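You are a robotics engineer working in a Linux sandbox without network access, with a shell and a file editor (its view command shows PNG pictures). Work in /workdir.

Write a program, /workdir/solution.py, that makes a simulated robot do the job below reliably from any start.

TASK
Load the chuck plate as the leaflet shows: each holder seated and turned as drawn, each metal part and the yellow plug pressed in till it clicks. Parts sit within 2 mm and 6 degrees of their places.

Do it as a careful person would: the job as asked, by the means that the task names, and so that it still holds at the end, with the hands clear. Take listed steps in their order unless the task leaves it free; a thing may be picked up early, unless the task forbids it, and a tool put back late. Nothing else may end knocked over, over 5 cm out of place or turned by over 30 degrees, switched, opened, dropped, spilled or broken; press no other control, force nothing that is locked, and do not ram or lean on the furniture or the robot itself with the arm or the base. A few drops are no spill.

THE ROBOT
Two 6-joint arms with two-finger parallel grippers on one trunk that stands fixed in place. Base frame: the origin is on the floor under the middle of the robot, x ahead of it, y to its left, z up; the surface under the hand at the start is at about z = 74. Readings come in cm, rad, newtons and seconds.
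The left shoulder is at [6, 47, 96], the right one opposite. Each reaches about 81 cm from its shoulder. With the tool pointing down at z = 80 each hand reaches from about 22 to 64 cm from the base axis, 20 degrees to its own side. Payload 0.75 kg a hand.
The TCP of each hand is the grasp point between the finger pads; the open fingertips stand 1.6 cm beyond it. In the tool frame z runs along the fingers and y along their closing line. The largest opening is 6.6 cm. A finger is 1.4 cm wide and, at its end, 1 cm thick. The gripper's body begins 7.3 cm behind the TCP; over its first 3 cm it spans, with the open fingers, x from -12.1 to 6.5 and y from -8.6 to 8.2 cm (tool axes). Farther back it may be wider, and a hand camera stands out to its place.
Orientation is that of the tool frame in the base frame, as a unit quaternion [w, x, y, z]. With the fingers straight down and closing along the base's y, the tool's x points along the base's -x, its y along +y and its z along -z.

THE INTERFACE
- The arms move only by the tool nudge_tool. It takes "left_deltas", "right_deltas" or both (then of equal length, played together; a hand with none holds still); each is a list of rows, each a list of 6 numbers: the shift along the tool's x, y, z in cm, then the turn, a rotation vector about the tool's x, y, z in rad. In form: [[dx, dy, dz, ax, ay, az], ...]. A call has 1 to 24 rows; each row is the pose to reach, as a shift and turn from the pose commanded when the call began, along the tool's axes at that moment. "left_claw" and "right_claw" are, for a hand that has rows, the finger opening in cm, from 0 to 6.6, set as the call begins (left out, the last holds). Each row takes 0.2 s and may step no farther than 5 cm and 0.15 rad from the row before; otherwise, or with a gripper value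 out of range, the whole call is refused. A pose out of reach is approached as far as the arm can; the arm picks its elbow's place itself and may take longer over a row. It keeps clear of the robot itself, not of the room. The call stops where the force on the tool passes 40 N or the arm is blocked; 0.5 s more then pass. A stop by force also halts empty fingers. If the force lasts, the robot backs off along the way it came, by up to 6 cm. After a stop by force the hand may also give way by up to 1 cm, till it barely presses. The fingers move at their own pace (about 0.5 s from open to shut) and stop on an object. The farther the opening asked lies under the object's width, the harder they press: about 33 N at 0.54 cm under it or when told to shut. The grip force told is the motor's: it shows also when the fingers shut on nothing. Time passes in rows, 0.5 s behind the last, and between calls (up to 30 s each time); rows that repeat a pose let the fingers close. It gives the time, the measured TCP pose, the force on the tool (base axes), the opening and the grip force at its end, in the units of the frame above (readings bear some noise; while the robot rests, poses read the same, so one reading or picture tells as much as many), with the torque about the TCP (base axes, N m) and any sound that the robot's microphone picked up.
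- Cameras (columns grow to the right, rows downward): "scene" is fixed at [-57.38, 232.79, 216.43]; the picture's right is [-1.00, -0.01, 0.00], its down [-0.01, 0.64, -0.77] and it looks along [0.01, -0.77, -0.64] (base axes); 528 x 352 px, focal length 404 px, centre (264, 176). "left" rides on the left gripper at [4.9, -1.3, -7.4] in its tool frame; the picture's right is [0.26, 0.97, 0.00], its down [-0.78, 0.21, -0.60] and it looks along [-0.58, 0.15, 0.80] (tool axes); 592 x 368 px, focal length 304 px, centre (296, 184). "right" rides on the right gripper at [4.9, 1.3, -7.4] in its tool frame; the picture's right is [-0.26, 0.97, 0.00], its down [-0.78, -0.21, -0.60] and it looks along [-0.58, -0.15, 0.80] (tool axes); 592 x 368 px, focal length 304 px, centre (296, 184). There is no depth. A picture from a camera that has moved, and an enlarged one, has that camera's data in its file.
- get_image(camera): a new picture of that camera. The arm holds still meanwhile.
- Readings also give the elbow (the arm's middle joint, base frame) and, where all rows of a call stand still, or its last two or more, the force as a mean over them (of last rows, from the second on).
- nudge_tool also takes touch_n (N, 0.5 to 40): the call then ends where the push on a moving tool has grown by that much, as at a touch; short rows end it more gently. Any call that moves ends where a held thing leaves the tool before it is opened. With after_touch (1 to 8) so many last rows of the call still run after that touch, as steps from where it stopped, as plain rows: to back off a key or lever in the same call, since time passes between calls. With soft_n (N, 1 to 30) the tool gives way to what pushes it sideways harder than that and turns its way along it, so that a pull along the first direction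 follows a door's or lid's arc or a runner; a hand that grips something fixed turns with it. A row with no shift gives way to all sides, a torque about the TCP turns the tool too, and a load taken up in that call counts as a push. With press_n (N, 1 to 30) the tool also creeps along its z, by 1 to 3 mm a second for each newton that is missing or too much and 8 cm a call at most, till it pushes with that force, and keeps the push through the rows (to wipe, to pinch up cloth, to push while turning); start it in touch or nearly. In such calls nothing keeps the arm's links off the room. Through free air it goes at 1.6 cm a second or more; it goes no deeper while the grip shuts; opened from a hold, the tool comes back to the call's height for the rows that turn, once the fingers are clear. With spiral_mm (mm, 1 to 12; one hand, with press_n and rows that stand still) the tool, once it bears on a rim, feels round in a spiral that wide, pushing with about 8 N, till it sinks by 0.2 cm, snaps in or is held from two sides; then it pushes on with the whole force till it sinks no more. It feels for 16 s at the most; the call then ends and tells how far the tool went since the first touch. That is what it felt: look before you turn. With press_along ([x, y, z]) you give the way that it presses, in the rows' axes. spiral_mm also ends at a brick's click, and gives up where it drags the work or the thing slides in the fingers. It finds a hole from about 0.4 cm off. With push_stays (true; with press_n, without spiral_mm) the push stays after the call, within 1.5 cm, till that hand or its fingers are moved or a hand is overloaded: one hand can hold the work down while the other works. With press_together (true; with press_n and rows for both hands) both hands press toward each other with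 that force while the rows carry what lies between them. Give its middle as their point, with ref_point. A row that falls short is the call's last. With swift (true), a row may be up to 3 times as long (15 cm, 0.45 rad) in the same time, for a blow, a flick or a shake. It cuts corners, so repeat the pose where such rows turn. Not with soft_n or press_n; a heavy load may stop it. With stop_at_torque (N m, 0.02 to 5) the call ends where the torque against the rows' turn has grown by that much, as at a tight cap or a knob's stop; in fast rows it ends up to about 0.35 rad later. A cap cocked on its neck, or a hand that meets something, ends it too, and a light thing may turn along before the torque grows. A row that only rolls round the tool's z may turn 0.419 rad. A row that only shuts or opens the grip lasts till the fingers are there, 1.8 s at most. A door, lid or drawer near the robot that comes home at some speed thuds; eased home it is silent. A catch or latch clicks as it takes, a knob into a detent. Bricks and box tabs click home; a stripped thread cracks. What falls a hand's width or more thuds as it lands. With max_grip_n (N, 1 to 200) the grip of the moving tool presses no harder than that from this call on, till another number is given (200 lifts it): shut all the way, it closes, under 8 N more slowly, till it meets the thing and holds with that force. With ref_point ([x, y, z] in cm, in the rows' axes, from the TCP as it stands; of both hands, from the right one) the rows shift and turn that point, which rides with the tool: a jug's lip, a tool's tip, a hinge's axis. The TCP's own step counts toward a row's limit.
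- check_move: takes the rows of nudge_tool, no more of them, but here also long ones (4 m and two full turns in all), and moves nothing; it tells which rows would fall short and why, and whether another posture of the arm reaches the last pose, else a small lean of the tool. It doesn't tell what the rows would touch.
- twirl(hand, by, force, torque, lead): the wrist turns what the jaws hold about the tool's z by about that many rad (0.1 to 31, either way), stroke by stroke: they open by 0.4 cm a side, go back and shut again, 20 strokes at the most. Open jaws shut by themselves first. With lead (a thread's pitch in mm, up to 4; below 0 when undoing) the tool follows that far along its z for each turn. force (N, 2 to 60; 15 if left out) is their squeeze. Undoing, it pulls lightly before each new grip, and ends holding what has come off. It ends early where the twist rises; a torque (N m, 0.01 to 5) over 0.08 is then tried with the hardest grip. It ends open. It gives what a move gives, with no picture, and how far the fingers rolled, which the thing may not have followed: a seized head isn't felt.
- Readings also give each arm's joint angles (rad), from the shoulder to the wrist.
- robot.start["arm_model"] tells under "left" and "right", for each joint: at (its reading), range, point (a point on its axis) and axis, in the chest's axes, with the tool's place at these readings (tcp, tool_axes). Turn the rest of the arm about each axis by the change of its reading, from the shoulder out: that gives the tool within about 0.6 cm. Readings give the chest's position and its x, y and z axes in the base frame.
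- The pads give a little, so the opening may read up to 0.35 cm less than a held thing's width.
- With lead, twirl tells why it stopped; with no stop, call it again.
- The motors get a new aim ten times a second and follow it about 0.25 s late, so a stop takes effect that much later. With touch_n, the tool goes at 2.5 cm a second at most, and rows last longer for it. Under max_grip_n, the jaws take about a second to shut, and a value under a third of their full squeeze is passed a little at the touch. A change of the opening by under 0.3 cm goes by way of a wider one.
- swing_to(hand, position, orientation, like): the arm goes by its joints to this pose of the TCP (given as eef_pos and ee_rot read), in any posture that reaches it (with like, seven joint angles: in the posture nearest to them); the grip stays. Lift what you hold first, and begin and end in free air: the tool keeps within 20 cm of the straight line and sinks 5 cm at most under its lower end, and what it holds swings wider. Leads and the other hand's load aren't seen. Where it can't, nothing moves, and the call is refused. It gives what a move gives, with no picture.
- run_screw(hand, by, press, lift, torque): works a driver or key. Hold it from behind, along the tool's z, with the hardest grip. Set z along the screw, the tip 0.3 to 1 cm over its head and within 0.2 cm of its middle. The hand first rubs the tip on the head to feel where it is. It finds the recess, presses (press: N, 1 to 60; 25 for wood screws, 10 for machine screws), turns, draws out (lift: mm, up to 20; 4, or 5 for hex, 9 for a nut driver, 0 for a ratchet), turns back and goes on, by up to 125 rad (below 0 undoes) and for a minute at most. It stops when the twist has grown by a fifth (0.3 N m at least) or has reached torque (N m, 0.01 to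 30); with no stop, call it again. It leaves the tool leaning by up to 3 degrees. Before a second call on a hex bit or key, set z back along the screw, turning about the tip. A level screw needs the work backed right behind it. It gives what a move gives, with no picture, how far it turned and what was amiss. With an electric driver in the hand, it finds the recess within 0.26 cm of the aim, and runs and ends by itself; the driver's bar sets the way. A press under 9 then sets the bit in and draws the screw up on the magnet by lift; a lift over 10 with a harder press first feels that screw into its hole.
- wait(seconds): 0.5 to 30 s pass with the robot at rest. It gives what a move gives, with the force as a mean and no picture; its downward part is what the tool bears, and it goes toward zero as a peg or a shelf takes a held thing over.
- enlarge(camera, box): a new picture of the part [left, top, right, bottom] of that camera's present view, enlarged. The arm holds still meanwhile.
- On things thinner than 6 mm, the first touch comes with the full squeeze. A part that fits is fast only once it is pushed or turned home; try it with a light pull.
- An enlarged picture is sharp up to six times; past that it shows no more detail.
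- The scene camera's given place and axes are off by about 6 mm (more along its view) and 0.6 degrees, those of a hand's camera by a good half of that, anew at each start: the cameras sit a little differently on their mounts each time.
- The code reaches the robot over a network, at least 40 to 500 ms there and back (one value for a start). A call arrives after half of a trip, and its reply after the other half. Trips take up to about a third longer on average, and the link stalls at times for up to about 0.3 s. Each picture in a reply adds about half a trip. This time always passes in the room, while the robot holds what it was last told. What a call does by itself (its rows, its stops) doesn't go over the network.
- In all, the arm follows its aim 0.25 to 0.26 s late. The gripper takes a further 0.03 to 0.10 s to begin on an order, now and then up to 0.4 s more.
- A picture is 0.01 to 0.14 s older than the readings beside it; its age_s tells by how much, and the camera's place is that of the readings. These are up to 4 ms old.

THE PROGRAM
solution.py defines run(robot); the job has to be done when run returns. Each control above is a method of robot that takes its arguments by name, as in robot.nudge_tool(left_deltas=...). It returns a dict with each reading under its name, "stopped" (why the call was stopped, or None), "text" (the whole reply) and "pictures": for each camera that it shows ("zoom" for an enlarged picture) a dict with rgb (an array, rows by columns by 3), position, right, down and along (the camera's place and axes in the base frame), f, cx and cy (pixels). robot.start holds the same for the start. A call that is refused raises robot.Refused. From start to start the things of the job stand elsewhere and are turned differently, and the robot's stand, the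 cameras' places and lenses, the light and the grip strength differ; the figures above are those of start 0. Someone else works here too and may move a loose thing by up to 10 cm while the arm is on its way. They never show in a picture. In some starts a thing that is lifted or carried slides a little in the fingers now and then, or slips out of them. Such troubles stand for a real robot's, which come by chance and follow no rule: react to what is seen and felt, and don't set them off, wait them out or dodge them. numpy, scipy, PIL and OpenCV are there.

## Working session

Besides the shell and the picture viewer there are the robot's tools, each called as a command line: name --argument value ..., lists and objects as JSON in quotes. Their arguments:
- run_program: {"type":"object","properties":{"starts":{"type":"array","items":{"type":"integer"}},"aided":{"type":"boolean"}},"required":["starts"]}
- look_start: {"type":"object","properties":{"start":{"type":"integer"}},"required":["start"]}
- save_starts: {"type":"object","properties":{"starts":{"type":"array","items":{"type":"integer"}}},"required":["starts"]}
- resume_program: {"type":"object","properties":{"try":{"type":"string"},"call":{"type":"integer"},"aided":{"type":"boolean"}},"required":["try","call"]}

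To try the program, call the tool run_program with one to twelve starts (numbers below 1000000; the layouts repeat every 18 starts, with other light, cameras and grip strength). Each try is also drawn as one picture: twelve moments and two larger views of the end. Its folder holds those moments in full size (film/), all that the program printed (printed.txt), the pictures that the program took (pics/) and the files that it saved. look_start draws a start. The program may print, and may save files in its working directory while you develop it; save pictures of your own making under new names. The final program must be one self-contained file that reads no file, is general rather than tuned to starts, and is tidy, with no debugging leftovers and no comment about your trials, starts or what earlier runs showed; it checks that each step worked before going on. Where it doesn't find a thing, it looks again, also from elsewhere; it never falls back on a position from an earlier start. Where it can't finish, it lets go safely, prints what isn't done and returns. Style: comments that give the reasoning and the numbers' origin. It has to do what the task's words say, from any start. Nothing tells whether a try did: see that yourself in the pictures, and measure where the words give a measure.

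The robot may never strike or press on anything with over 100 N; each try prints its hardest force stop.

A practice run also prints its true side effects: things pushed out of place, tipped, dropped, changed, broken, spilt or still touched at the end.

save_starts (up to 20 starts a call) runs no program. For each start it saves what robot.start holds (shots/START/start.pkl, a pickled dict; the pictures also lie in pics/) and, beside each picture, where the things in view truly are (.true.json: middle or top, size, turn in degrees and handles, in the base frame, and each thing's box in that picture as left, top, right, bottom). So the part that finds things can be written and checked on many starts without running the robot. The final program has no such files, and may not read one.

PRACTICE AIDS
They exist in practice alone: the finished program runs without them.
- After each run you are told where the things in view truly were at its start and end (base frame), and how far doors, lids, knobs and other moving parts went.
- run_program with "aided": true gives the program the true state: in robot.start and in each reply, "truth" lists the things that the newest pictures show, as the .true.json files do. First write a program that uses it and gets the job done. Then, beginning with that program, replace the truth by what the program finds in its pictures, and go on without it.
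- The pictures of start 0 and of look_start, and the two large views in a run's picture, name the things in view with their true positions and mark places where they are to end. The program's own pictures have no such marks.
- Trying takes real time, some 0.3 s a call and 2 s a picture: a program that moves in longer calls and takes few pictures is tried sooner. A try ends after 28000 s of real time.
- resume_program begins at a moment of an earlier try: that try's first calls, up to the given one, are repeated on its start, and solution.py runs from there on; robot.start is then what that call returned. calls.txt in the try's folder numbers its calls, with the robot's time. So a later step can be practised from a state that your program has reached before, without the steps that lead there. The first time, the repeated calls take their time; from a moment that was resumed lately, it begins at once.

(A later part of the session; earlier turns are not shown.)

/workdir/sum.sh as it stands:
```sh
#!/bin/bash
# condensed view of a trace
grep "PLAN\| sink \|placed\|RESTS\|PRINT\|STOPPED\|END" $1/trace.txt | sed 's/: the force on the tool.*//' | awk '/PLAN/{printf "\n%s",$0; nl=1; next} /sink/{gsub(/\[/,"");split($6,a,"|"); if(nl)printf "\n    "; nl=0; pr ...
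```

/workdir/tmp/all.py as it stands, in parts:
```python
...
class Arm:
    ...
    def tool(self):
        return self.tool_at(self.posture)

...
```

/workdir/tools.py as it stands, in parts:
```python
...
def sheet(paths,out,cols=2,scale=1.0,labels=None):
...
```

```bash
cd /workdir; for k in 0 2 5 14; do echo "=== $k"; ./sum.sh runs/030_start$k | grep -v "^$"; done | cut -c1-190
```

```text
=== 0
#36 PLAN lder 4.3 [l5.0 0>0 b0.87>0.65 e1.08>1.79@1,14]
    0:4.50 0:3.93 0:3.35 0:2.78 0:2.23 0:1.73 0:1.16 0:0.56 0:0.00 0:0.00 4:0.04 8:0.03 
   #64 placed False [0.02 -0.02 0.00|-0.1 0.1 -0.2]
   #68 RESTS [0.03 -0.00 0.02|-0.2 0.1 -0.1]
#68 PLAN lder 20.5 [l5.5 MK[-2.  -0.1  2.2] 5>6 b0.56>0.63 e2.08>1.88@6,22L; l5.6 50>40 b0.54>0.67 e2.39>1.94@1,4]
    0:0.23 0:0.10 4:0.08 8:0.08 
   #86 placed False [0.03 0.03 0.06|0.0 0.4 -0.0]
   #90 RESTS [-0.06 0.04 0.04|0.3 -0.0 -0.2]
#90 PLAN lder 11.2 [l5.6 50>40 b0.54>0.67 e2.40>1.94@1,4]
    0:4.53 0:4.12 0:3.69 0:3.25 0:2.75 0:2.34 0:1.92 0:1.42 0:0.87 0:0.39 0:0.01 0:0.01 4:0.02 8:0.02 
   #122 placed False [0.05 0.02 -0.00|0.3 0.1 0.0]
   #126 RESTS [0.02 -0.05 -0.01|-0.4 0.2 -0.2]
#126 PLAN lder 31.4 [l5.6 MK[-1.4  0.   2.4] 35>35 b0.98>0.52 e0.95>2.38@3,25L; l5.6 20>70 b0.70>0.73 e1.64>1.79@16,22U; l5.0 30>30 b0.70>0.93 e1.84>1.09@1,-14]
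   #130 PRINT the holder is not where it was
#144 PLAN lder 27.5 [l5.5 MK[-2.   1.8  2.2] 32>32 b0.95>0.60 e0.95>2.09@6,25L; l5.6 30>60 b0.78>0.67 e1.31>2.03@16,22U; l5.0 30>30 b0.73>0.93 e1.70>1.09@1,-14]
   #152 PRINT the holder slipped out of the fingers
   #153 STOPPED the left arm: stopped in row 1 (left hand): the held thing left the tool; the commanded pose is now the measured one
#167 PLAN lder 31.6 [l5.6 30>30 b0.95>0.71 e1.06>1.54@6,25L; l5.6 20>70 b0.55>0.73 e2.24>1.78@16,22U; l5.0 30>30 b0.70>0.93 e1.83>1.09@1,-14]
    0:0.32 0:0.05 0:0.07 4:0.05 8:0.04 
   #189 placed False [0.04 -0.05 0.05|0.1 -0.3 0.3]
   #193 RESTS [0.03 -0.08 0.03|0.2 -0.2 0.2]
#193 PLAN lder 21.7 [l5.6 20>70 b0.55>0.73 e2.24>1.78@16,22U; l5.0 30>30 b0.70>0.93 e1.83>1.09@1,-14]
    0:4.66 0:4.18 0:3.67 0:3.13 0:2.60 0:2.06 0:1.54 0:0.99 0:0.59 0:0.17 0:0.16 4:0.15 8:0.10 
   #222 placed False [0.04 0.09 0.03|0.9 -0.0 -0.5]
   #226 RESTS [0.07 -0.02 0.02|0.6 0.1 -0.2]
#226 PLAN lder 5.7 [l5.0 30>30 b0.70>0.93 e1.82>1.09@1,-14]
    0:4.43 0:3.96 0:3.46 0:3.00 0:2.33 0:1.86 0:1.38 0:0.63 0:0.22 0:0.15 4:0.10 8:0.10 
   #258 placed False [0.01 0.03 0.06|-0.1 0.0 0.0]
   #262 RESTS [-0.01 0.01 0.04|-0.3 0.1 -0.1]
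#262 PLAN comb 16.4 [r2.5 20>20 b1.07>0.89 e1.13>1.35@9,-29U; r4.9 40>40 b0.76>1.06 e1.99>1.21@1,4]
    0:0.25 0:0.24 4:0.24 8:0.23 
   #283 placed False [0.09 0.00 0.24|0.0 0.4 -0.5]
   #287 RESTS [-0.08 0.01 -0.01|-0.3 0.3 -0.4]
#287 PLAN comb 7.9 [r4.9 40>40 b0.76>1.06 e1.99>1.21@1,4]
    0:2.23 0:1.68 0:0.99 0:0.52 0:0.42 4:0.42 8:0.42 12:0.41 16:0.41 20:0.42 24:0.42 28:0.42 
   #315 placed True [0.03 -0.21 0.09|0.9 0.2 0.0]
   #319 RESTS [0.05 0.01 0.02|0.7 0.2 -0.0]
#319 PLAN lock 7.7 [l4.9 40>40 b0.96>0.54 e0.99>2.13@1,14]
    0:2.57 0:2.31 0:1.88 0:1.49 0:1.19 0:0.90 0:0.50 0:0.13 0:0.13 4:0.03 
   #352 placed True [0.09 0.06 0.03|-0.0 0.0 0.2]
   #356 RESTS [0.16 0.05 -0.05|0.1 -0.5 -0.7]
#356 PLAN unch 4.2 [r4.9 1>0 b0.81>0.87 e1.68>1.37@1,-14]
    0:2.40 0:1.69 0:1.19 0:0.70 0:0.16 0:0.16 4:0.14 8:0.08 
   #381 placed True [0.08 -0.08 0.07|0.6 -0.9 0.2]
   #385 RESTS [-0.02 -0.06 -0.13|-0.7 -0.0 0.6]
#385 PLAN plug 8.5 [r2.2 0>0 b0.80>0.75 e0.64>0.92@1,-4]
    0:2.03 0:1.52 0:0.99 0:0.29 0:-0.02 0:0.10 4:-0.05 8:-0.06 12:-0.10 16:-0.19 
   #414 placed True [-0.01 -0.05 -0.15|-1.0 0.3 0.0]
   #418 RESTS [0.01 -0.01 -0.09|-1.1 0.3 -0.0]
   #427 PRINT The chuck plate is loaded.
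   #427 END cpu 263
=== 2
#40 PLAN lder 5.0 [r5.6 10>10 b0.90>0.69 e1.06>1.72@1,-14]
    0:4.58 0:4.18 0:3.77 0:3.38 0:2.99 0:2.66 0:2.33 0:1.92 0:1.53 0:1.15 0:0.79 0:0.37 0:0.10 0:0.03 4:0.01 8:0.02 
   #74 placed False [-0.03 0.03 0.03|0.1 -0.0 -0.1]
   #78 RESTS [-0.08 0.09 -0.06|1.0 1.2 0.0]
#78 PLAN lder 6.0 [r5.6 20>20 b0.93>0.90 e1.00>1.10@1,4]
    0:4.47 0:4.07 0:3.72 0:3.27 0:2.80 0:2.42 0:2.03 0:1.62 0:1.20 0:0.82 0:0.43 0:0.10 0:0.02 4:-0.10 8:-0.08 
   #109 placed False [0.01 -0.08 0.05|0.2 0.0 -0.0]
   #113 RESTS [-0.01 0.03 -0.02|0.6 -0.1 -0.1]
#113 PLAN lder 10.6 [l5.0 50>50 b0.99>0.62 e0.93>2.09@1,14]
   #125 PRINT the holder slipped out of the fingers
#138 PLAN lder 35.6 [l5.6 MK[-1.4  0.   2.5] 46>46 b1.03>0.59 e0.80>2.28@6,25L; l5.6 30>60 b0.81>0.75 e1.17>1.76@16,22U; l5.0 0>0 b0.83>0.72 e1.25>1.61@1,14]
    0:0.26 0:0.06 0:0.10 4:0.03 8:0.02 
   #163 placed False [-0.01 -0.04 0.03|0.3 0.5 -0.6]
   #167 RESTS [0.08 -0.09 0.11|0.1 0.2 -1.1]
#167 PLAN lder 12.2 [l5.6 30>60 b0.82>0.75 e1.15>1.76@16,22U; l5.0 0>0 b0.83>0.72 e1.25>1.61@1,14]
    0:4.67 0:4.21 0:3.64 0:3.09 0:2.64 0:2.14 0:1.40 0:0.87 0:0.29 0:0.11 0:0.10 4:0.08 8:0.04 
   #199 placed False [0.04 -0.05 0.03|0.1 -0.3 -0.1]
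   #203 RESTS [0.09 -0.01 0.04|-0.0 -0.0 0.2]
#203 PLAN lder 4.2 [l5.0 0>0 b0.83>0.72 e1.25>1.61@1,14]
    0:4.70 0:4.20 0:3.70 0:3.11 0:2.54 0:2.03 0:1.41 0:0.89 0:0.34 0:0.01 0:0.01 4:0.01 8:0.02 
   #233 placed False [0.01 0.05 0.03|0.3 0.4 -0.3]
   #237 RESTS [0.01 0.04 0.01|-0.3 0.3 0.1]
#237 PLAN comb 30.9 [r4.9 20>20 b1.11>0.87 e0.90>1.67@12,-23L; r4.9 30>60 b0.99>0.96 e0.94>1.63@1,4]
   #241 PRINT things have moved near the brass comb
#241 PLAN comb 29.6 [r4.9 22>20 b1.11>0.87 e0.92>1.67@12,-23L; r4.9 30>60 b0.99>0.96 e0.94>1.63@1,4]
    0:0.15 0:0.10 4:0.09 8:0.09 
   #271 placed False [0.11 -0.01 0.09|-0.0 -0.1 -0.0]
   #275 RESTS [0.14 0.01 -0.07|0.4 0.7 0.0]
#275 PLAN comb 13.4 [r4.9 30>60 b1.00>0.96 e0.92>1.63@1,4]
    0:2.63 0:2.33 0:1.90 0:1.38 0:1.05 0:0.70 0:0.32 0:0.14 0:0.14 4:0.12 8:0.05 
   #310 placed True [0.06 -0.02 0.02|0.0 0.2 -0.4]
   #314 RESTS [0.06 0.04 0.01|0.4 0.3 0.0]
#314 PLAN lock 8.2 [r2.5 40>40 b0.44>0.98 e2.48>0.88@1,14]
    0:2.40 0:1.80 0:1.31 0:0.84 0:0.31 0:0.02 0:0.03 4:0.01 8:0.01 12:-0.00 16:-0.11 
   #344 placed True [0.03 -0.06 -0.04|0.5 -0.2 -0.0]
   #348 RESTS [0.03 0.02 -0.14|-0.4 -0.4 0.2]
#348 PLAN unch 4.1 [r4.9 1>0 b0.81>0.81 e1.67>1.55@1,-14]
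    0:2.67 0:2.17 0:1.68 0:1.04 0:0.58 0:0.13 0:-0.03 0:0.00 4:0.03 8:-0.02 12:-0.09 
   #374 placed True [0.05 0.02 -0.03|0.1 -0.0 -0.1]
   #378 RESTS [0.02 0.01 -0.03|0.0 0.5 -0.2]
#378 PLAN plug 11.4 [r2.2 19>20 b0.52>0.64 e1.94>1.54@1,-4]
    0:1.87 0:1.74 3:1.67 3:1.61 3:1.60 3:1.62 
   #404 placed False [0.13 -0.13 1.62|0.4 0.4 -0.5]
    0:1.62 3:1.63 3:1.66 3:1.63 3:1.59 
   #413 placed False [-0.03 -0.06 1.61|1.0 0.7 0.2]
    0:2.12 0:1.71 0:1.60 3:1.60 3:1.60 3:1.47 3:1.39 
   #425 placed False [0.03 -0.10 1.43|2.7 -0.2 -0.0]
    0:1.21 0:1.19 3:1.24 3:1.23 3:1.21 3:1.29 
   #435 placed False [-0.02 -0.10 1.22|2.9 0.3 0.1]
    0:1.97 0:1.64 0:1.26 0:1.14 3:1.16 3:1.05 3:1.03 3:1.01 
   #451 placed False [0.00 -0.10 1.00|1.6 0.1 0.2]
    0:0.85 0:0.84 4:0.84 8:0.83 12:0.78 16:0.67 20:0.65 24:0.56 28:0.52 
   #461 placed False [0.02 -0.28 0.63|3.7 0.8 0.5]
   #461 PRINT the plug would not go into its place
    0:2.08 0:1.69 0:1.22 0:0.77 0:0.31 0:0.06 0:0.03 4:0.03 8:0.03 12:0.03 16:-0.08 
   #481 placed True [0.02 0.01 -0.03|0.6 -0.3 -0.1]
   #485 RESTS [0.01 0.02 -0.03|0.5 -0.3 -0.2]
   #493 PRINT The chuck plate is loaded.
   #493 END cpu 242
=== 5
#40 PLAN lder 4.1 [l5.0 0>0 b0.74>0.78 e1.56>1.40@1,14]
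    0:4.48 0:4.04 0:3.57 0:3.09 0:2.64 0:2.18 0:1.64 0:1.14 0:0.49 0:0.09 0:0.04 4:0.00 8:0.02 
   #70 placed False [0.01 0.05 0.01|0.0 0.1 0.1]
   #74 RESTS [0.01 0.05 -0.01|-0.2 0.2 0.0]
#74 PLAN lder 7.3 [l5.6 30>30 b0.95>0.82 e1.01>1.48@1,4]
   #84 PRINT the holder slipped out of the fingers
#98 PLAN lder 7.2 [l5.6 30>30 b0.95>0.82 e1.02>1.48@1,4]
    0:4.68 0:4.21 0:3.79 0:3.20 0:2.68 0:2.22 0:1.72 0:1.20 0:0.65 0:0.19 0:0.06 4:0.06 8:0.03 
   #129 placed False [0.01 0.02 -0.08|0.2 -0.0 0.5]
   #133 RESTS [-0.07 0.04 -0.08|0.2 1.3 0.1]
#133 PLAN lder 17.8 [r5.0 MK[0.  1.8 4.3] 25>44 b0.92>0.53 e1.08>2.27@1,-14U; r5.0 0>0 b0.65>0.65 e1.78>1.78@1,-14]
    0:4.64 0:4.18 0:3.69 0:3.20 0:2.77 0:2.31 0:1.90 0:1.45 0:0.99 0:0.55 0:0.13 0:0.04 4:0.04 8:0.02 
   #168 placed False [-0.01 -0.03 0.00|0.4 0.2 -0.5]
   #172 RESTS [-0.03 0.03 -0.10|0.2 0.8 -0.2]
#172 PLAN comb 22.5 [r4.9 MK[-0.5  0.   0.3] 35>35 b1.09>0.56 e1.05>2.27@-6,-23U; r4.9 20>20 b0.58>0.95 e2.19>1.34@1,4]
    0:2.56 0:2.06 0:1.51 0:1.04 0:0.56 0:0.15 0:0.13 4:0.13 8:0.03 
   #202 placed True [-0.02 -0.03 0.03|-0.1 -0.2 -0.0]
   #206 RESTS [-0.01 0.04 -0.10|-0.7 -0.9 -0.2]
#206 PLAN lock 21.7 [r4.9 10>10 b0.48>0.82 e2.36>1.37@12,-14L; r4.9 30>60 b0.83>0.87 e1.33>1.44@18,-5U; r2.5 30>30 b0.92>0.92 e1.12>1.01@1,14]
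    0:0.41 0:0.10 0:0.10 4:0.01 8:0.01 
   #227 placed False [-0.05 -0.04 -0.02|0.1 0.1 -0.1]
   #231 RESTS [-0.15 -0.08 -0.06|0.3 0.0 -0.1]
#231 PLAN lock 15.2 [r4.9 30>60 b0.83>0.87 e1.33>1.44@18,-5U; r2.5 30>30 b0.92>0.92 e1.12>1.01@1,14]
   #240 PRINT the slit block slipped out of the fingers
#252 PLAN lder 4.1 [r5.0 2>0 b0.66>0.65 e1.77>1.78@1,-14]
    0:-0.04 4:-0.03 8:-0.03 
   #263 placed False [-0.03 -0.05 0.01|-0.1 -0.1 -0.1]
   #267 RESTS [-0.05 -0.04 -0.00|0.4 0.4 -0.1]
#267 PLAN lock 15.3 [r4.9 30>60 b0.83>0.87 e1.35>1.44@18,-5U; r2.5 30>30 b0.92>0.93 e1.11>1.01@1,14]
   #276 PRINT the slit block slipped out of the fingers
#289 PLAN lock 15.3 [r4.9 30>60 b0.83>0.87 e1.33>1.44@18,-5U; r2.5 30>30 b0.92>0.93 e1.11>1.01@1,14]
    0:0.30 0:0.12 0:0.10 4:0.10 8:0.09 
   #310 placed False [0.08 -0.06 0.12|-0.1 -0.0 -0.3]
   #314 RESTS [0.08 0.13 -0.01|-0.4 -0.1 -0.3]
#314 PLAN lock 5.9 [r2.5 30>30 b0.92>0.93 e1.09>1.01@1,14]
    0:2.43 0:1.78 0:1.46 0:1.02 0:0.72 0:0.38 0:0.19 0:0.13 4:0.14 8:0.02 
   #346 placed True [0.09 -0.03 0.09|0.2 0.1 -0.2]
   #350 RESTS [0.06 0.11 -0.01|0.4 0.1 0.3]
#350 PLAN unch 4.1 [r4.9 1>0 b0.81>0.73 e1.69>1.73@1,-14]
   #359 PRINT the dovetail punch slipped out of the fingers
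#373 PLAN unch 4.1 [r4.9 1>0 b0.81>0.73 e1.68>1.73@1,-14]
    0:2.70 0:2.15 0:1.68 0:1.09 0:0.56 0:0.07 0:0.04 4:0.04 8:0.02 12:0.02 16:-0.06 
   #399 placed True [0.04 -0.02 -0.05|0.1 -0.2 -0.0]
   #403 RESTS [-0.02 -0.02 -0.01|0.0 0.6 -0.2]
#403 PLAN plug 7.5 [r2.2 1>0 b0.79>0.64 e0.72>1.46@1,-4]
    0:1.89 0:1.39 0:0.92 0:0.38 0:-0.05 0:-0.06 4:-0.05 8:-0.07 12:-0.10 16:-0.18 
   #432 placed True [-0.01 -0.03 -0.09|-0.6 0.1 0.2]
   #436 RESTS [0.00 -0.03 -0.12|-0.7 0.1 0.2]
   #445 PRINT The chuck plate is loaded.
   #445 END cpu 288
=== 14
#36 PLAN lder 4.4 [l5.0 11>10 b0.88>0.75 e1.17>1.56@1,14]
    0:4.55 0:4.08 0:3.63 0:3.14 0:2.64 0:2.15 0:1.63 0:1.15 0:0.72 0:0.31 0:-0.01 0:-0.01 4:-0.01 8:-0.02 
   #68 placed False [-0.03 0.02 -0.02|-0.2 -0.2 -0.0]
   #72 RESTS [-0.02 0.02 -0.01|-0.5 0.0 -0.0]
#72 PLAN lder 4.5 [r5.0 10>10 b0.90>0.61 e1.04>1.92@1,-14]
    0:4.52 0:4.02 0:3.43 0:2.89 0:2.38 0:1.83 0:1.30 0:0.76 0:0.26 0:0.08 0:0.08 4:0.07 8:0.05 
   #101 placed False [0.00 -0.00 -0.00|0.5 -0.1 -0.2]
   #105 RESTS [-0.02 0.01 -0.04|0.6 0.0 0.1]
#105 PLAN lder 35.2 [l5.5 MK[1.9 2.  2.2] 46>46 b1.01>0.62 e0.78>2.11@3,25L; l5.0 30>60 b0.83>0.75 e1.12>1.82@16,22U; l5.0 10>10 b0.84>0.88 e1.27>1.07@1,4]
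    0:0.97 3:0.76 3:0.07 3:-0.05 7:-0.05 
   #135 placed False [0.12 0.22 -0.05|0.3 -0.3 -0.0]
   #139 RESTS [-1.24 1.50 -0.10|-0.1 -0.3 -17.6]
#139 PLAN lder 16.0 [l5.0 30>60 b0.81>0.75 e1.19>1.81@16,22U; l5.0 10>10 b0.84>0.88 e1.26>1.06@1,4]
    0:4.45 0:3.87 0:3.52 0:3.11 0:2.80 0:2.47 0:1.99 0:1.63 0:1.19 0:0.73 0:0.22 0:0.04 0:0.12 4:0.03 8:-0.02 
   #175 placed False [0.05 0.10 -0.01|-0.6 -0.2 -0.3]
   #179 RESTS [0.03 0.10 0.02|-0.8 -0.4 -0.6]
#179 PLAN lder 4.5 [l5.0 11>10 b0.84>0.88 e1.29>1.07@1,4]
    0:4.17 0:3.54 0:2.90 0:2.29 0:1.75 0:1.14 0:0.47 0:-0.04 0:-0.03 4:-0.02 8:-0.05 
   #205 placed False [0.04 0.04 -0.04|-0.0 -0.2 0.1]
   #209 RESTS [0.03 0.03 -0.05|-0.0 -0.4 0.1]
#209 PLAN comb 33.7 [r4.9 MK[-0.7  0.  -0.7] 32>32 b1.11>1.03 e1.11>1.02@15,-8L; r4.9 30>60 b1.03>0.87 e1.02>1.84@1,4]
    0:0.20 0:0.08 4:-0.08 4:-0.09 8:-0.09 
   #237 placed False [-0.07 0.01 -0.08|0.5 0.3 -0.0]
   #241 RESTS [-0.03 0.18 -0.20|0.7 -0.1 0.5]
#241 PLAN comb 24.5 [r4.9 1>0 b1.04>1.03 e1.01>1.04@12,-5L; r4.9 40>50 b1.02>0.88 e1.11>1.77@1,4]
    0:0.28 0:0.01 0:-0.01 4:-0.03 8:-0.03 
   #268 placed False [0.06 0.02 -0.03|-0.0 -0.4 0.0]
   #272 RESTS [0.07 0.07 0.04|-0.1 0.2 -0.0]
#272 PLAN comb 12.2 [r4.9 40>50 b1.02>0.88 e1.09>1.76@1,4]
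    0:2.29 0:1.75 0:1.37 0:1.01 0:0.61 0:0.12 0:0.12 4:0.11 8:0.00 
   #299 placed True [0.05 -0.02 0.02|0.6 0.1 -0.3]
   #303 RESTS [0.06 0.01 -0.02|0.6 0.2 -0.2]
#303 PLAN lock 6.2 [r2.5 30>30 b0.64>0.92 e2.03>1.04@1,14]
    0:2.55 0:2.16 0:1.72 0:1.26 0:0.92 0:0.89 4:0.04 4:-0.11 
   #331 placed True [0.09 -0.08 -0.08|-0.1 -0.4 0.3]
   #335 RESTS [0.02 -0.00 0.15|0.3 0.5 -0.0]
#335 PLAN unch 4.2 [r4.9 0>0 b0.90>0.72 e1.42>1.76@1,-14]
    0:2.39 0:1.88 0:1.38 0:0.99 0:0.45 0:0.06 0:0.06 4:0.06 8:0.06 12:0.05 16:-0.04 
   #362 placed True [0.01 0.02 -0.04|0.1 -0.1 -0.2]
   #366 RESTS [-0.06 -0.01 0.01|0.2 0.7 -0.4]
#366 PLAN plug 6.8 [r2.2 1>0 b0.73>0.63 e1.10>1.48@1,-4]
    0:1.89 0:1.44 0:0.93 0:0.36 0:-0.01 0:0.04 4:-0.01 8:-0.02 12:-0.03 16:-0.13 
   #395 placed True [-0.02 -0.03 -0.11|-0.7 0.1 0.0]
   #399 RESTS [0.00 -0.02 -0.08|-1.1 0.1 -0.0]
   #407 PRINT The chuck plate is loaded.
   #407 END cpu 228
```

```bash
cd /workdir && cat > tr.sh <<'EOF'
#!/bin/bash
# tr.sh run from to [all]
awk -F'[# ]' -v a=$2 -v b=$3 '$2>=a && $2<=b' runs/$1/trace.txt | if [ -n "$4" ]; then cat; else grep -v " reg \| refit "; fi | sed 's/: the force on the tool.*//' | cut -c1-175
EOF
chmod +x tr.sh; ./tr.sh 030_start2 395 412; ls runs/030_start2 | head -100 | tr '\n' ' '; ls runs/030_start2/v4*
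```

```text
#395 hover err [-0.01 -0.01 0.01|-0.3 -0.1 0.3] True
#396    mv r 5 t1045 q [0.55 1.54 0.83] off [-0.01 -0.02 -0.02|0.2 0.1 0.1] F [-1.  0.  3.] b0.63 w 1.99 [0. 0. 0.]
#396 sink 0 [-0.02 -0.01 1.87|0.2 0.1 0.1] [0. 0. 0.]
#397    mv r 5 t1047 q [0.56 1.53 0.83] off [0.13 -0.04 0.37|0.1 0.2 -0.8] F [ 2. -1. 12.] b0.63 w 1.99 [0. 0. 0.]
#397 sink 0 [0.14 -0.03 1.74|0.1 0.2 -0.8] [0.01 0.01 0.  ]
#398    mv r 17 t1051 q [0.56 1.54 0.83] off [0.00 -0.14 0.13|-0.1 0.2 -0.0] F [ 0. -0.  4.] b0.63 w 1.99 [-0. -0. -3.]
#398 sink 3 [-0.08 -0.12 1.67|-0.0 0.3 0.0] [-0.07  0.03  0.  ]
#399    mv r 22 t1056 q [0.56 1.54 0.83] off [-0.02 -0.28 0.14|-0.3 0.1 -0.1] F [-10.  -1.   5.] b0.63 w 1.99 [-0. -0. -3.]
#399 sink 3 [-0.05 -0.19 1.61|-0.1 0.1 -0.1] [-0.02  0.1   0.  ]
#400    mv r 15 t1060 q [0.56 1.53 0.82] off [0.18 -0.26 0.38|-0.0 0.7 -1.6] F [-5. -1.  5.] b0.63 w 1.99 [-0. -0. -3.]
#401    mv r 15 t1064 q [0.56 1.54 0.82] off [0.12 -0.38 0.20|-0.2 0.1 -0.2] F [-9. -1. 10.] b0.63 w 1.99 [-0. -0. -3.]
#401 sink 3 [0.13 -0.17 1.60|0.3 0.0 -0.2] [0.01 0.22 0.  ]
#402    mv r 19 t1069 q [0.56 1.53 0.82] off [0.29 -0.38 0.34|-0.3 0.8 -1.9] F [-2. -1.  3.] b0.64 w 1.99 [-0. -0. -3.]
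#403    mv r 19 t1074 q [0.56 1.54 0.83] off [0.24 -0.43 0.22|-0.3 0.2 -0.4] F [-17.  -1.  10.] b0.63 w 1.99 [-0. -0. -3.]
#403 sink 3 [0.17 -0.13 1.62|0.4 0.3 -0.4] [-0.07  0.32  0.  ]
#404 placed False [0.13 -0.13 1.62|0.4 0.4 -0.5]
#405    mv r 4 t1077 q [0.56 1.54 0.82] off [0.32 -0.11 0.50|0.4 0.3 -1.3] F [ 3. -2. 14.] b0.63 w 1.99 [0. 0. 0.]
#405 sink 0 [0.31 -0.10 1.62|0.4 0.3 -1.3] [0. 0. 0.]
#406    mv r 18 t1081 q [0.56 1.54 0.84] off [0.05 -0.19 0.22|-0.2 0.1 0.2] F [-2. -0.  1.] b0.63 w 1.99 [-0. -0. -3.]
#406 sink 3 [-0.15 -0.14 1.63|-0.0 0.5 0.3] [-0.19  0.06  0.  ]
#407    mv r 12 t1085 q [0.56 1.54 0.82] off [0.09 -0.24 0.25|-0.0 0.6 -1.0] F [-6. -1.  3.] b0.63 w 1.99 [-0. -0. -3.]
#408    mv r 12 t1088 q [0.56 1.54 0.83] off [0.17 -0.23 0.23|-0.2 -0.1 -0.3] F [-5. -1.  8.] b0.63 w 1.99 [-0. -0. -3.]
#408 sink 3 [0.08 -0.10 1.66|0.1 0.2 -0.2] [-0.1   0.14  0.  ]
#409    mv r 16 t1092 q [0.56 1.53 0.82] off [0.22 -0.30 0.29|0.0 0.8 -1.4] F [ 2. -1.  7.] b0.63 w 1.99 [-0. -0. -3.]
#410    mv r 16 t1096 q [0.56 1.54 0.83] off [0.13 -0.29 0.17|-0.2 0.2 -0.4] F [-9. -1.  8.] b0.63 w 1.99 [-0. -0. -3.]
#410 sink 3 [-0.02 -0.09 1.63|0.3 0.5 -0.2] [-0.14  0.2   0.  ]
#411    mv r 18 t1101 q [0.56 1.53 0.82] off [0.24 -0.27 0.34|0.1 0.9 -2.0] F [-1. -0.  1.] b0.63 w 1.99 [-0. -0. -3.]
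#412    mv r 18 t1106 q [0.56 1.54 0.83] off [0.13 -0.38 0.16|-0.4 0.0 0.0] F [-11.  -2.   9.] b0.63 w 1.98 [-0. -0. -3.]
#412 sink 3 [-0.01 -0.14 1.59|0.2 0.3 0.1] [-0.13  0.26  0.  ]
calls.txt cp_113.pkl cp_167.pkl cp_203.pkl cp_237.pkl cp_275.pkl cp_314.pkl cp_348.pkl cp_378.pkl cp_40.pkl cp_485.pkl cp_78.pkl film film.png moves.pkl pics printed.txt solution.py trace.txt v044_sight0.jpg v046_sight0.jpg v051_lift0.jpg v057_hover0.jpg v074_in0.jpg v078_sight0.jpg v082_sight0.jpg v084_sight0.jpg v088_lift0.jpg v093_hover0.jpg v109_in0.jpg v113_sight0.jpg v118_sight0.jpg v120_sight0.jpg v124_lift0.jpg v140_sight0.jpg v142_sight0.jpg v147_lift0.jpg v157_hover0.jpg v163_in0.jpg v167_sight0.jpg v171_sight0.jpg v173_sight0.jpg v177_lift0.jpg v185_hover0.jpg v199_in0.jpg v203_sight0.jpg v207_sight0.jpg v209_sight0.jpg v213_lift0.jpg v219_hover0.jpg v233_in0.jpg v237_sight0.jpg v241_sight0.jpg v243_sight0.jpg v245_sight0.jpg v251_lift0.jpg v266_hover0.jpg v271_in0.jpg v275_sight0.jpg v279_sight0.jpg v281_sight0.jpg v285_lift0.jpg v298_hover0.jpg v310_in0.jpg v314_sight0.jpg v319_sight0.jpg v321_sight0.jpg v325_lift0.jpg v332_hover0.jpg v344_in0.jpg v348_sight0.jpg v351_sight0.jpg v353_sight0.jpg v357_lift0.jpg v362_hover0.jpg v374_in0.jpg v378_sight0.jpg v381_sight0.jpg v383_sight0.jpg v387_lift0.jpg v395_hover0.jpg v404_in0.jpg v413_in0.jpg v415_hover0.jpg v425_in0.jpg v435_in0.jpg v439_hover0.jpg v451_in0.jpg v461_in0.jpg v469_hover0.jpg v481_in0.jpg v485_sight0.jpg runs/030_start2/v404_in0.jpg
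runs/030_start2/v413_in0.jpg
runs/030_start2/v415_hover0.jpg
runs/030_start2/v425_in0.jpg
runs/030_start2/v435_in0.jpg
runs/030_start2/v439_hover0.jpg
runs/030_start2/v451_in0.jpg
runs/030_start2/v461_in0.jpg
runs/030_start2/v469_hover0.jpg
runs/030_start2/v481_in0.jpg
runs/030_start2/v485_sight0.jpg
```

```bash
cd /workdir && ./tr.sh 030_start0 126 131 a; ./tr.sh 030_start0 144 154; echo; ./tr.sh 030_start2 119 126; echo; ./tr.sh 030_start5 80 85;  ./tr.sh 030_start5 237 241; ./tr.sh 030_start5 273 277; ./tr.sh 030_start5 356 360
```

```text
#126 reg left 0 0.89 176.13 [-0.05 -0.00 -0.01|-0.0 -0.1 0.1]
#126 refit holder 0 0.90 67.32 [-0.03 -0.07 -0.01|-0.7 0.0 -0.2]
#126 RESTS [0.02 -0.05 -0.01|-0.4 0.2 -0.2]
#126 CHECKPOINT cpu 137
#126 PLAN lder 31.4 [l5.6 MK[-1.4  0.   2.4] 35>35 b0.98>0.52 e0.95>2.38@3,25L; l5.6 20>70 b0.70>0.73 e1.64>1.79@16,22U; l5.0 30>30 b0.70>0.93 e1.84>1.09@1,-14]
#126 route left 5.84 2 9 burden [0.48 0.74]
#127    mv l 13 t349 q [0.34 1.62 0.84] off [-0.09 -0.05 -0.09|0.3 -0.1 0.1] F [-12.  -1.  -2.] b0.56 w 6.61 
#128    mv l 13 t352 q [0.42 1.19 1.01] off [0.03 0.06 0.05|0.2 0.0 0.1] F [-16.   0.  -5.] b0.62 w 6.61 
#129    mv l 10 t355 q [0.82 1.2  0.61] off [-0.13 0.10 -0.28|0.0 0.3 0.3] F [-8.  0.  3.] b0.74 w 6.61 
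#130 reg left 0 1.00 0.00 [0.00 0.00 0.00|0.0 0.0 0.0]
#130 refit holder 0 0.15 81.30 [-0.05 0.02 0.09|1.1 1.7 0.7]
#130 refit holder 4 0.30 69.68 [-0.47 0.42 -0.44|1.0 2.0 4.6]
#130 refit holder 25 0.32 96.85 [1.33 2.07 1.16|-11.0 1.0 8.8]
#130 PRINT the holder is not where it was
#130 TROUBLE the holder is not where it was
#130 route left 2.55 1 1 burden [0.74 0.69]
#131    mv l 12 t360 q [0.71 1.13 0.78] off [0.06 -0.15 0.17|-0.2 -0.2 -0.1] F [ 2. -0. -7.] b0.72 w 6.61 
#144 found [('holder', array([26.6, 17.3,  1.5]), np.float64(-0.0))]
#144 PLAN lder 27.5 [l5.5 MK[-2.   1.8  2.2] 32>32 b0.95>0.60 e0.95>2.09@6,25L; l5.6 30>60 b0.78>0.67 e1.31>2.03@16,22U; l5.0 30>30 b0.73>0.93 e1.70>1.09@1,-14]
#144 route left 4.87 1 1 burden [0.73 0.74]
#145    mv l 19 t423 q [0.8  0.95 1.14] off [0.05 0.05 -0.19|0.1 0.2 0.1] F [-5. -1.  2.] b0.74 w 6.61 
#146    mv l 19 t427 q [0.85 1.07 1.01] off [-0.09 0.04 -0.22|0.3 0.2 -0.0] F [-7.  1.  2.] b0.74 w 6.61 
#148    mv l 8 t432 q [0.92 1.02 0.98] off [-0.06 0.07 0.11|-0.1 0.1 -0.2] F [-16.  -1.   3.] b0.76 w 6.61 
#150    mv l 7 t434 q [0.99 0.97 0.95] off [0.10 -0.09 0.09|-0.0 -0.3 -0.0] F [-6.  0.  3.] b0.77 w 6.61 
#150 tool err [-0.14 0.10 -0.02|-0.3 -0.1 0.2]
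#151    mv l 1 t436 q [0.99 0.97 0.95] off [-0.04 0.01 0.10|-0.0 -0.3 -0.6] F [-4. -1.  0.] b0.77 w 5.57 [0. 0. 0.]
#152    mv l 13 t440 q [0.89 0.92 1.06] off [0.35 -0.16 1.09|-0.5 -1.0 0.2] F [ 5.  1. -5.] b0.94 w 0.00 
#152 PRINT the holder slipped out of the fingers
#152 TROUBLE the holder slipped out of the fingers
#152 route left 3.49 1 1 burden [0.76 0.57]
#153   TEXT stopped in row 1 (left hand): the held thing left the tool; the commanded pose is now the measured one
#153    mv l 12 t441 q [0.88 0.93 1.05] off [13.38 1.86 -9.71|-5.7 -16.0 -47.2] F [-4. -0.  0.] b0.76 w 0.00 
#153 STOPPED the left arm: stopped in row 1 (left hand): the held thing left the tool; the commanded pose is now the measured one
#153 route left 3.48 1 1 burden [0.76 0.57]
#154    mv l 15 t445 q [0.61 1.19 1.02] off [0.14 -0.07 0.45|0.0 -0.7 0.2] F [15. -0. -4.] b0.68 w 0.00 

#119    mv l 11 t340 q [0.94 1.06 0.68] off [0.05 -0.01 -0.09|0.4 0.2 0.2] F [-17.  -1.   5.] b0.77 w 6.59 
#121    mv l 9 t345 q [1.02 0.96 0.68] off [-0.05 -0.03 -0.03|-0.1 0.2 -0.2] F [-17.   0.   5.] b0.79 w 6.59 
#121 tool err [0.02 -0.05 0.03|0.3 -0.0 -0.0]
#122    mv l 1 t347 q [1.02 0.96 0.67] off [-0.02 -0.06 -0.07|0.1 -0.0 0.1] F [ 23.   1. -10.] b0.79 w 5.00 [0. 0. 0.]
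#123    mv l 20 t352 q [1.02 0.79 0.93] off [-0.02 0.04 -0.21|-0.0 -0.0 0.2] F [-11.  -1.  -6.] b0.99 w 5.00 
#124 in hand True 5.00 [-0.10 0.03 -0.06|0.1 0.5 0.0]
#124 route left 8.78 3 92 burden [1.   0.59]
#125   TEXT stopped in row 8 (left hand): the held thing left the tool; the commanded pose is now the measured one
#125    mv l 8 t360 q [1.01 0.59 1.42] off [0.13 -0.09 0.29|-0.5 -0.2 0.5] F [ 3. -0.  2.] b0.96 w 0.00 
#125 PRINT the holder slipped out of the fingers
#125 TROUBLE the holder slipped out of the fingers
#125 route left 3.44 1 1 burden [0.79 0.62]
#126    mv l 14 t364 q [0.47 1.23 1.38] off [0.17 0.07 0.10|0.2 -0.4 0.1] F [20. -1.  1.] b0.62 w 0.00 

#80    mv l 9 t267 q [0.85 1.06 0.88] off [0.14 0.11 0.02|0.2 -0.2 -0.1] F [-17.   0.   2.] b0.75 w 6.59 
#82    mv l 7 t270 q [0.91 1.   0.87] off [-0.06 0.05 -0.03|0.1 0.3 -0.1] F [-15.   0.   2.] b0.76 w 6.59 
#82 tool err [-0.07 0.03 -0.02|-0.2 -0.2 -0.1]
#83    mv l 1 t272 q [0.91 1.01 0.87] off [-0.01 0.01 -0.00|-0.0 0.1 -0.1] F [16.  0. -2.] b0.76 w 5.58 [0. 0. 0.]
#84   TEXT stopped in row 13 (left hand): the held thing left the tool; the commanded pose is now the measured one
#84    mv l 13 t276 q [0.82 0.96 0.97] off [0.28 -0.13 0.74|-0.7 -1.3 0.2] F [10.  0.  2.] b0.94 w 0.00 
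#84 PRINT the holder slipped out of the fingers
#84 TROUBLE the holder slipped out of the fingers
#84 route left 3.14 1 1 burden [0.75 0.67]
#85    mv l 17 t280 q [0.69 1.   1.12] off [-0.11 0.05 -0.12|0.0 0.4 0.0] F [12. -0. -4.] b0.71 w 0.00 
#238    mv r 6 t673 q [0.84 1.34 1.13] off [0.08 -0.03 0.00|0.1 0.2 -0.2] F [ 4. -1.  3.] b0.68 w 6.55 
#238 tool err [-0.05 0.05 -0.04|-0.0 0.1 0.3]
#239    mv r 1 t675 q [0.84 1.35 1.13] off [0.02 -0.08 -0.05|-0.0 0.2 -0.2] F [12.  0. -8.] b0.68 w 4.87 [0. 0. 0.]
#240   TEXT stopped in row 12 (right hand): the held thing left the tool; the commanded pose is now the measured one
#240    mv r 13 t678 q [0.73 1.34 1.22] off [0.12 0.19 0.06|0.4 -0.3 -0.3] F [-9.  0.  3.] b0.81 w 0.02 
#240 PRINT the slit block slipped out of the fingers
#240 TROUBLE the slit block slipped out of the fingers
#240 route right 3.87 1 1 burden [0.67 0.43]
#241    mv r 16 t682 q [0.04 1.87 0.8 ] off [0.04 0.02 -0.38|0.3 -0.3 0.1] F [12. -0.  0.] b0.43 w 0.02 
#274    mv r 7 t762 q [0.83 1.36 1.11] off [0.04 -0.04 0.01|0.0 -0.2 0.1] F [ 3. -1.  4.] b0.68 w 6.60 
#274 tool err [-0.04 0.02 -0.03|-0.1 -0.1 -0.1]
#275    mv r 1 t764 q [0.84 1.35 1.12] off [0.02 -0.06 0.01|-0.1 0.3 -0.1] F [-12.  -1.   1.] b0.68 w 4.89 [0. 0. 0.]
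#276   TEXT stopped in row 13 (right hand): the held thing left the tool; the commanded pose is now the measured one
#276    mv r 13 t768 q [0.72 1.34 1.23] off [0.23 0.20 0.66|0.5 -0.4 -0.1] F [-0. -1. -0.] b0.81 w 0.00 
#276 PRINT the slit block slipped out of the fingers
#276 TROUBLE the slit block slipped out of the fingers
#276 route right 3.18 1 1 burden [0.67 0.56]
#277    mv r 20 t774 q [0.32 1.43 1.29] off [0.00 0.00 0.00|-0.2 -0.2 0.1] F [15. -2.  0.] b0.55 w 0.00 
#357    mv r 7 t953 q [0.56 1.69 0.91] off [-0.09 0.02 -0.08|-0.1 0.3 0.1] F [0. 0. 4.] b0.58 w 6.62 
#357 tool err [0.07 -0.06 0.10|0.3 0.1 -0.1]
#358    mv r 1 t955 q [0.56 1.69 0.91] off [-0.06 0.01 -0.09|-0.0 0.1 -0.3] F [10.  0. -3.] b0.58 w 4.87 [0. 0. 0.]
#359   TEXT stopped in row 13 (right hand): the held thing left the tool; the commanded pose is now the measured one
#359    mv r 13 t959 q [0.43 1.64 1.07] off [0.32 0.10 0.80|0.3 -1.0 -0.2] F [-0.  0.  0.] b0.79 w 0.03 
#359 PRINT the dovetail punch slipped out of the fingers
#359 TROUBLE the dovetail punch slipped out of the fingers
#359 route right 2.93 1 1 burden [0.57 0.65]
#360    mv r 8 t962 q [0.58 1.14 1.51] off [0.02 -0.04 -0.11|0.1 -0.0 -0.3] F [ 2. -1.  2.] b0.65 w 0.03 
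```

```bash
cd /workdir && grep -c "hover err.*False\|in hand False" runs/03*/trace.txt; cat > sh.py <<'EOF'
import sys,cv2,glob
from tools import sheet
fs=[f for a in sys.argv[2:] for f in sorted(glob.glob('runs/%s/%s'%(sys.argv[1],a)))]
sheet([cv2.imread(f) for f in fs],'tmp/s.png',2 if len(fs)<=4 else 3,1.3 if len(fs)<=4 else 0.85,[f.split('/')[-1] for f in fs])
EOF
sed -n 1,30p tools.py; python sh.py 030_start2 'v395*' 'v404*' 'v461*' 'v481*'
```

```text
runs/030_start0/trace.txt:0
runs/030_start14/trace.txt:4
runs/030_start2/trace.txt:0
runs/030_start5/trace.txt:0
import cv2, numpy as np, json, sys
def sheet(paths,out,cols=2,scale=1.0,labels=None):
    ims=[cv2.imread(p) if isinstance(p,str) else p for p in paths]
    ims=[cv2.resize(i,None,fx=scale,fy=scale,interpolation=cv2.INTER_CUBIC if scale>1 else cv2.INTER_AREA) for i in ims]
    h=max(i.shape[0] for i in ims); w=max(i.shape[1] for i in ims)
    rows=(len(ims)+cols-1)//cols
    S=np.zeros((rows*h,cols*w,3),np.uint8)
    for k,i in enumerate(ims):
        r,c=divmod(k,cols); S[r*h:r*h+i.shape[0],c*w:c*w+i.shape[1]]=i
        lab=labels[k] if labels else (paths[k].split('/')[-1] if isinstance(paths[k],str) else str(k))
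        cv2.putText(S,lab,(c*w+4,r*h+14),cv2.FONT_HERSHEY_SIMPLEX,0.45,(0,255,255),1)
    cv2.imwrite(out,S)
import pickle
def loadpics(run):
    L=pickle.load(open(f'runs/{run}/log.pkl','rb')); out=[]
    for e in L:
        if e[0]=='pic':
            r=e[2]; p=dict(list(r['pictures'].values())[0]); p['tag']=e[1]; p['state']=r.get('state'); p['side']=r.get('side'); p['truth']=r.get('truth'); out.append(p)
    return out
def bgr(p,flip=True):
    i=np.ascontiguousarray(p['rgb'][:,:,::-1])
    return cv2.rotate(i,cv2.ROTATE_180) if flip else i
def show(ps,out,cols=3,scale=1.0,flip=True):
    sheet([bgr(p,flip) for p in ps],out,cols,scale,[p['tag'] for p in ps])
def camT(p):
    T=np.eye(4); R=np.array([p['right'],p['down'],p['along']]).T; u,_,v=np.linalg.svd(R); T[:3,:3]=u@v; T[:3,3]=p['position']; return T
def rectify(p,T,O,U,V,ur,vr,res=40,grid=1):
    us=np.arange(ur[0],ur[1],1/res); vs=np.arange(vr[0],vr[1],1/res)
    uu,vv=np.meshgrid(us,vs); X=np.array(O)+uu[...,None]*np.array(U)+vv[...,None]*np.array(V)
    C=(X-T[:3,3])@T[:3,:3]
```

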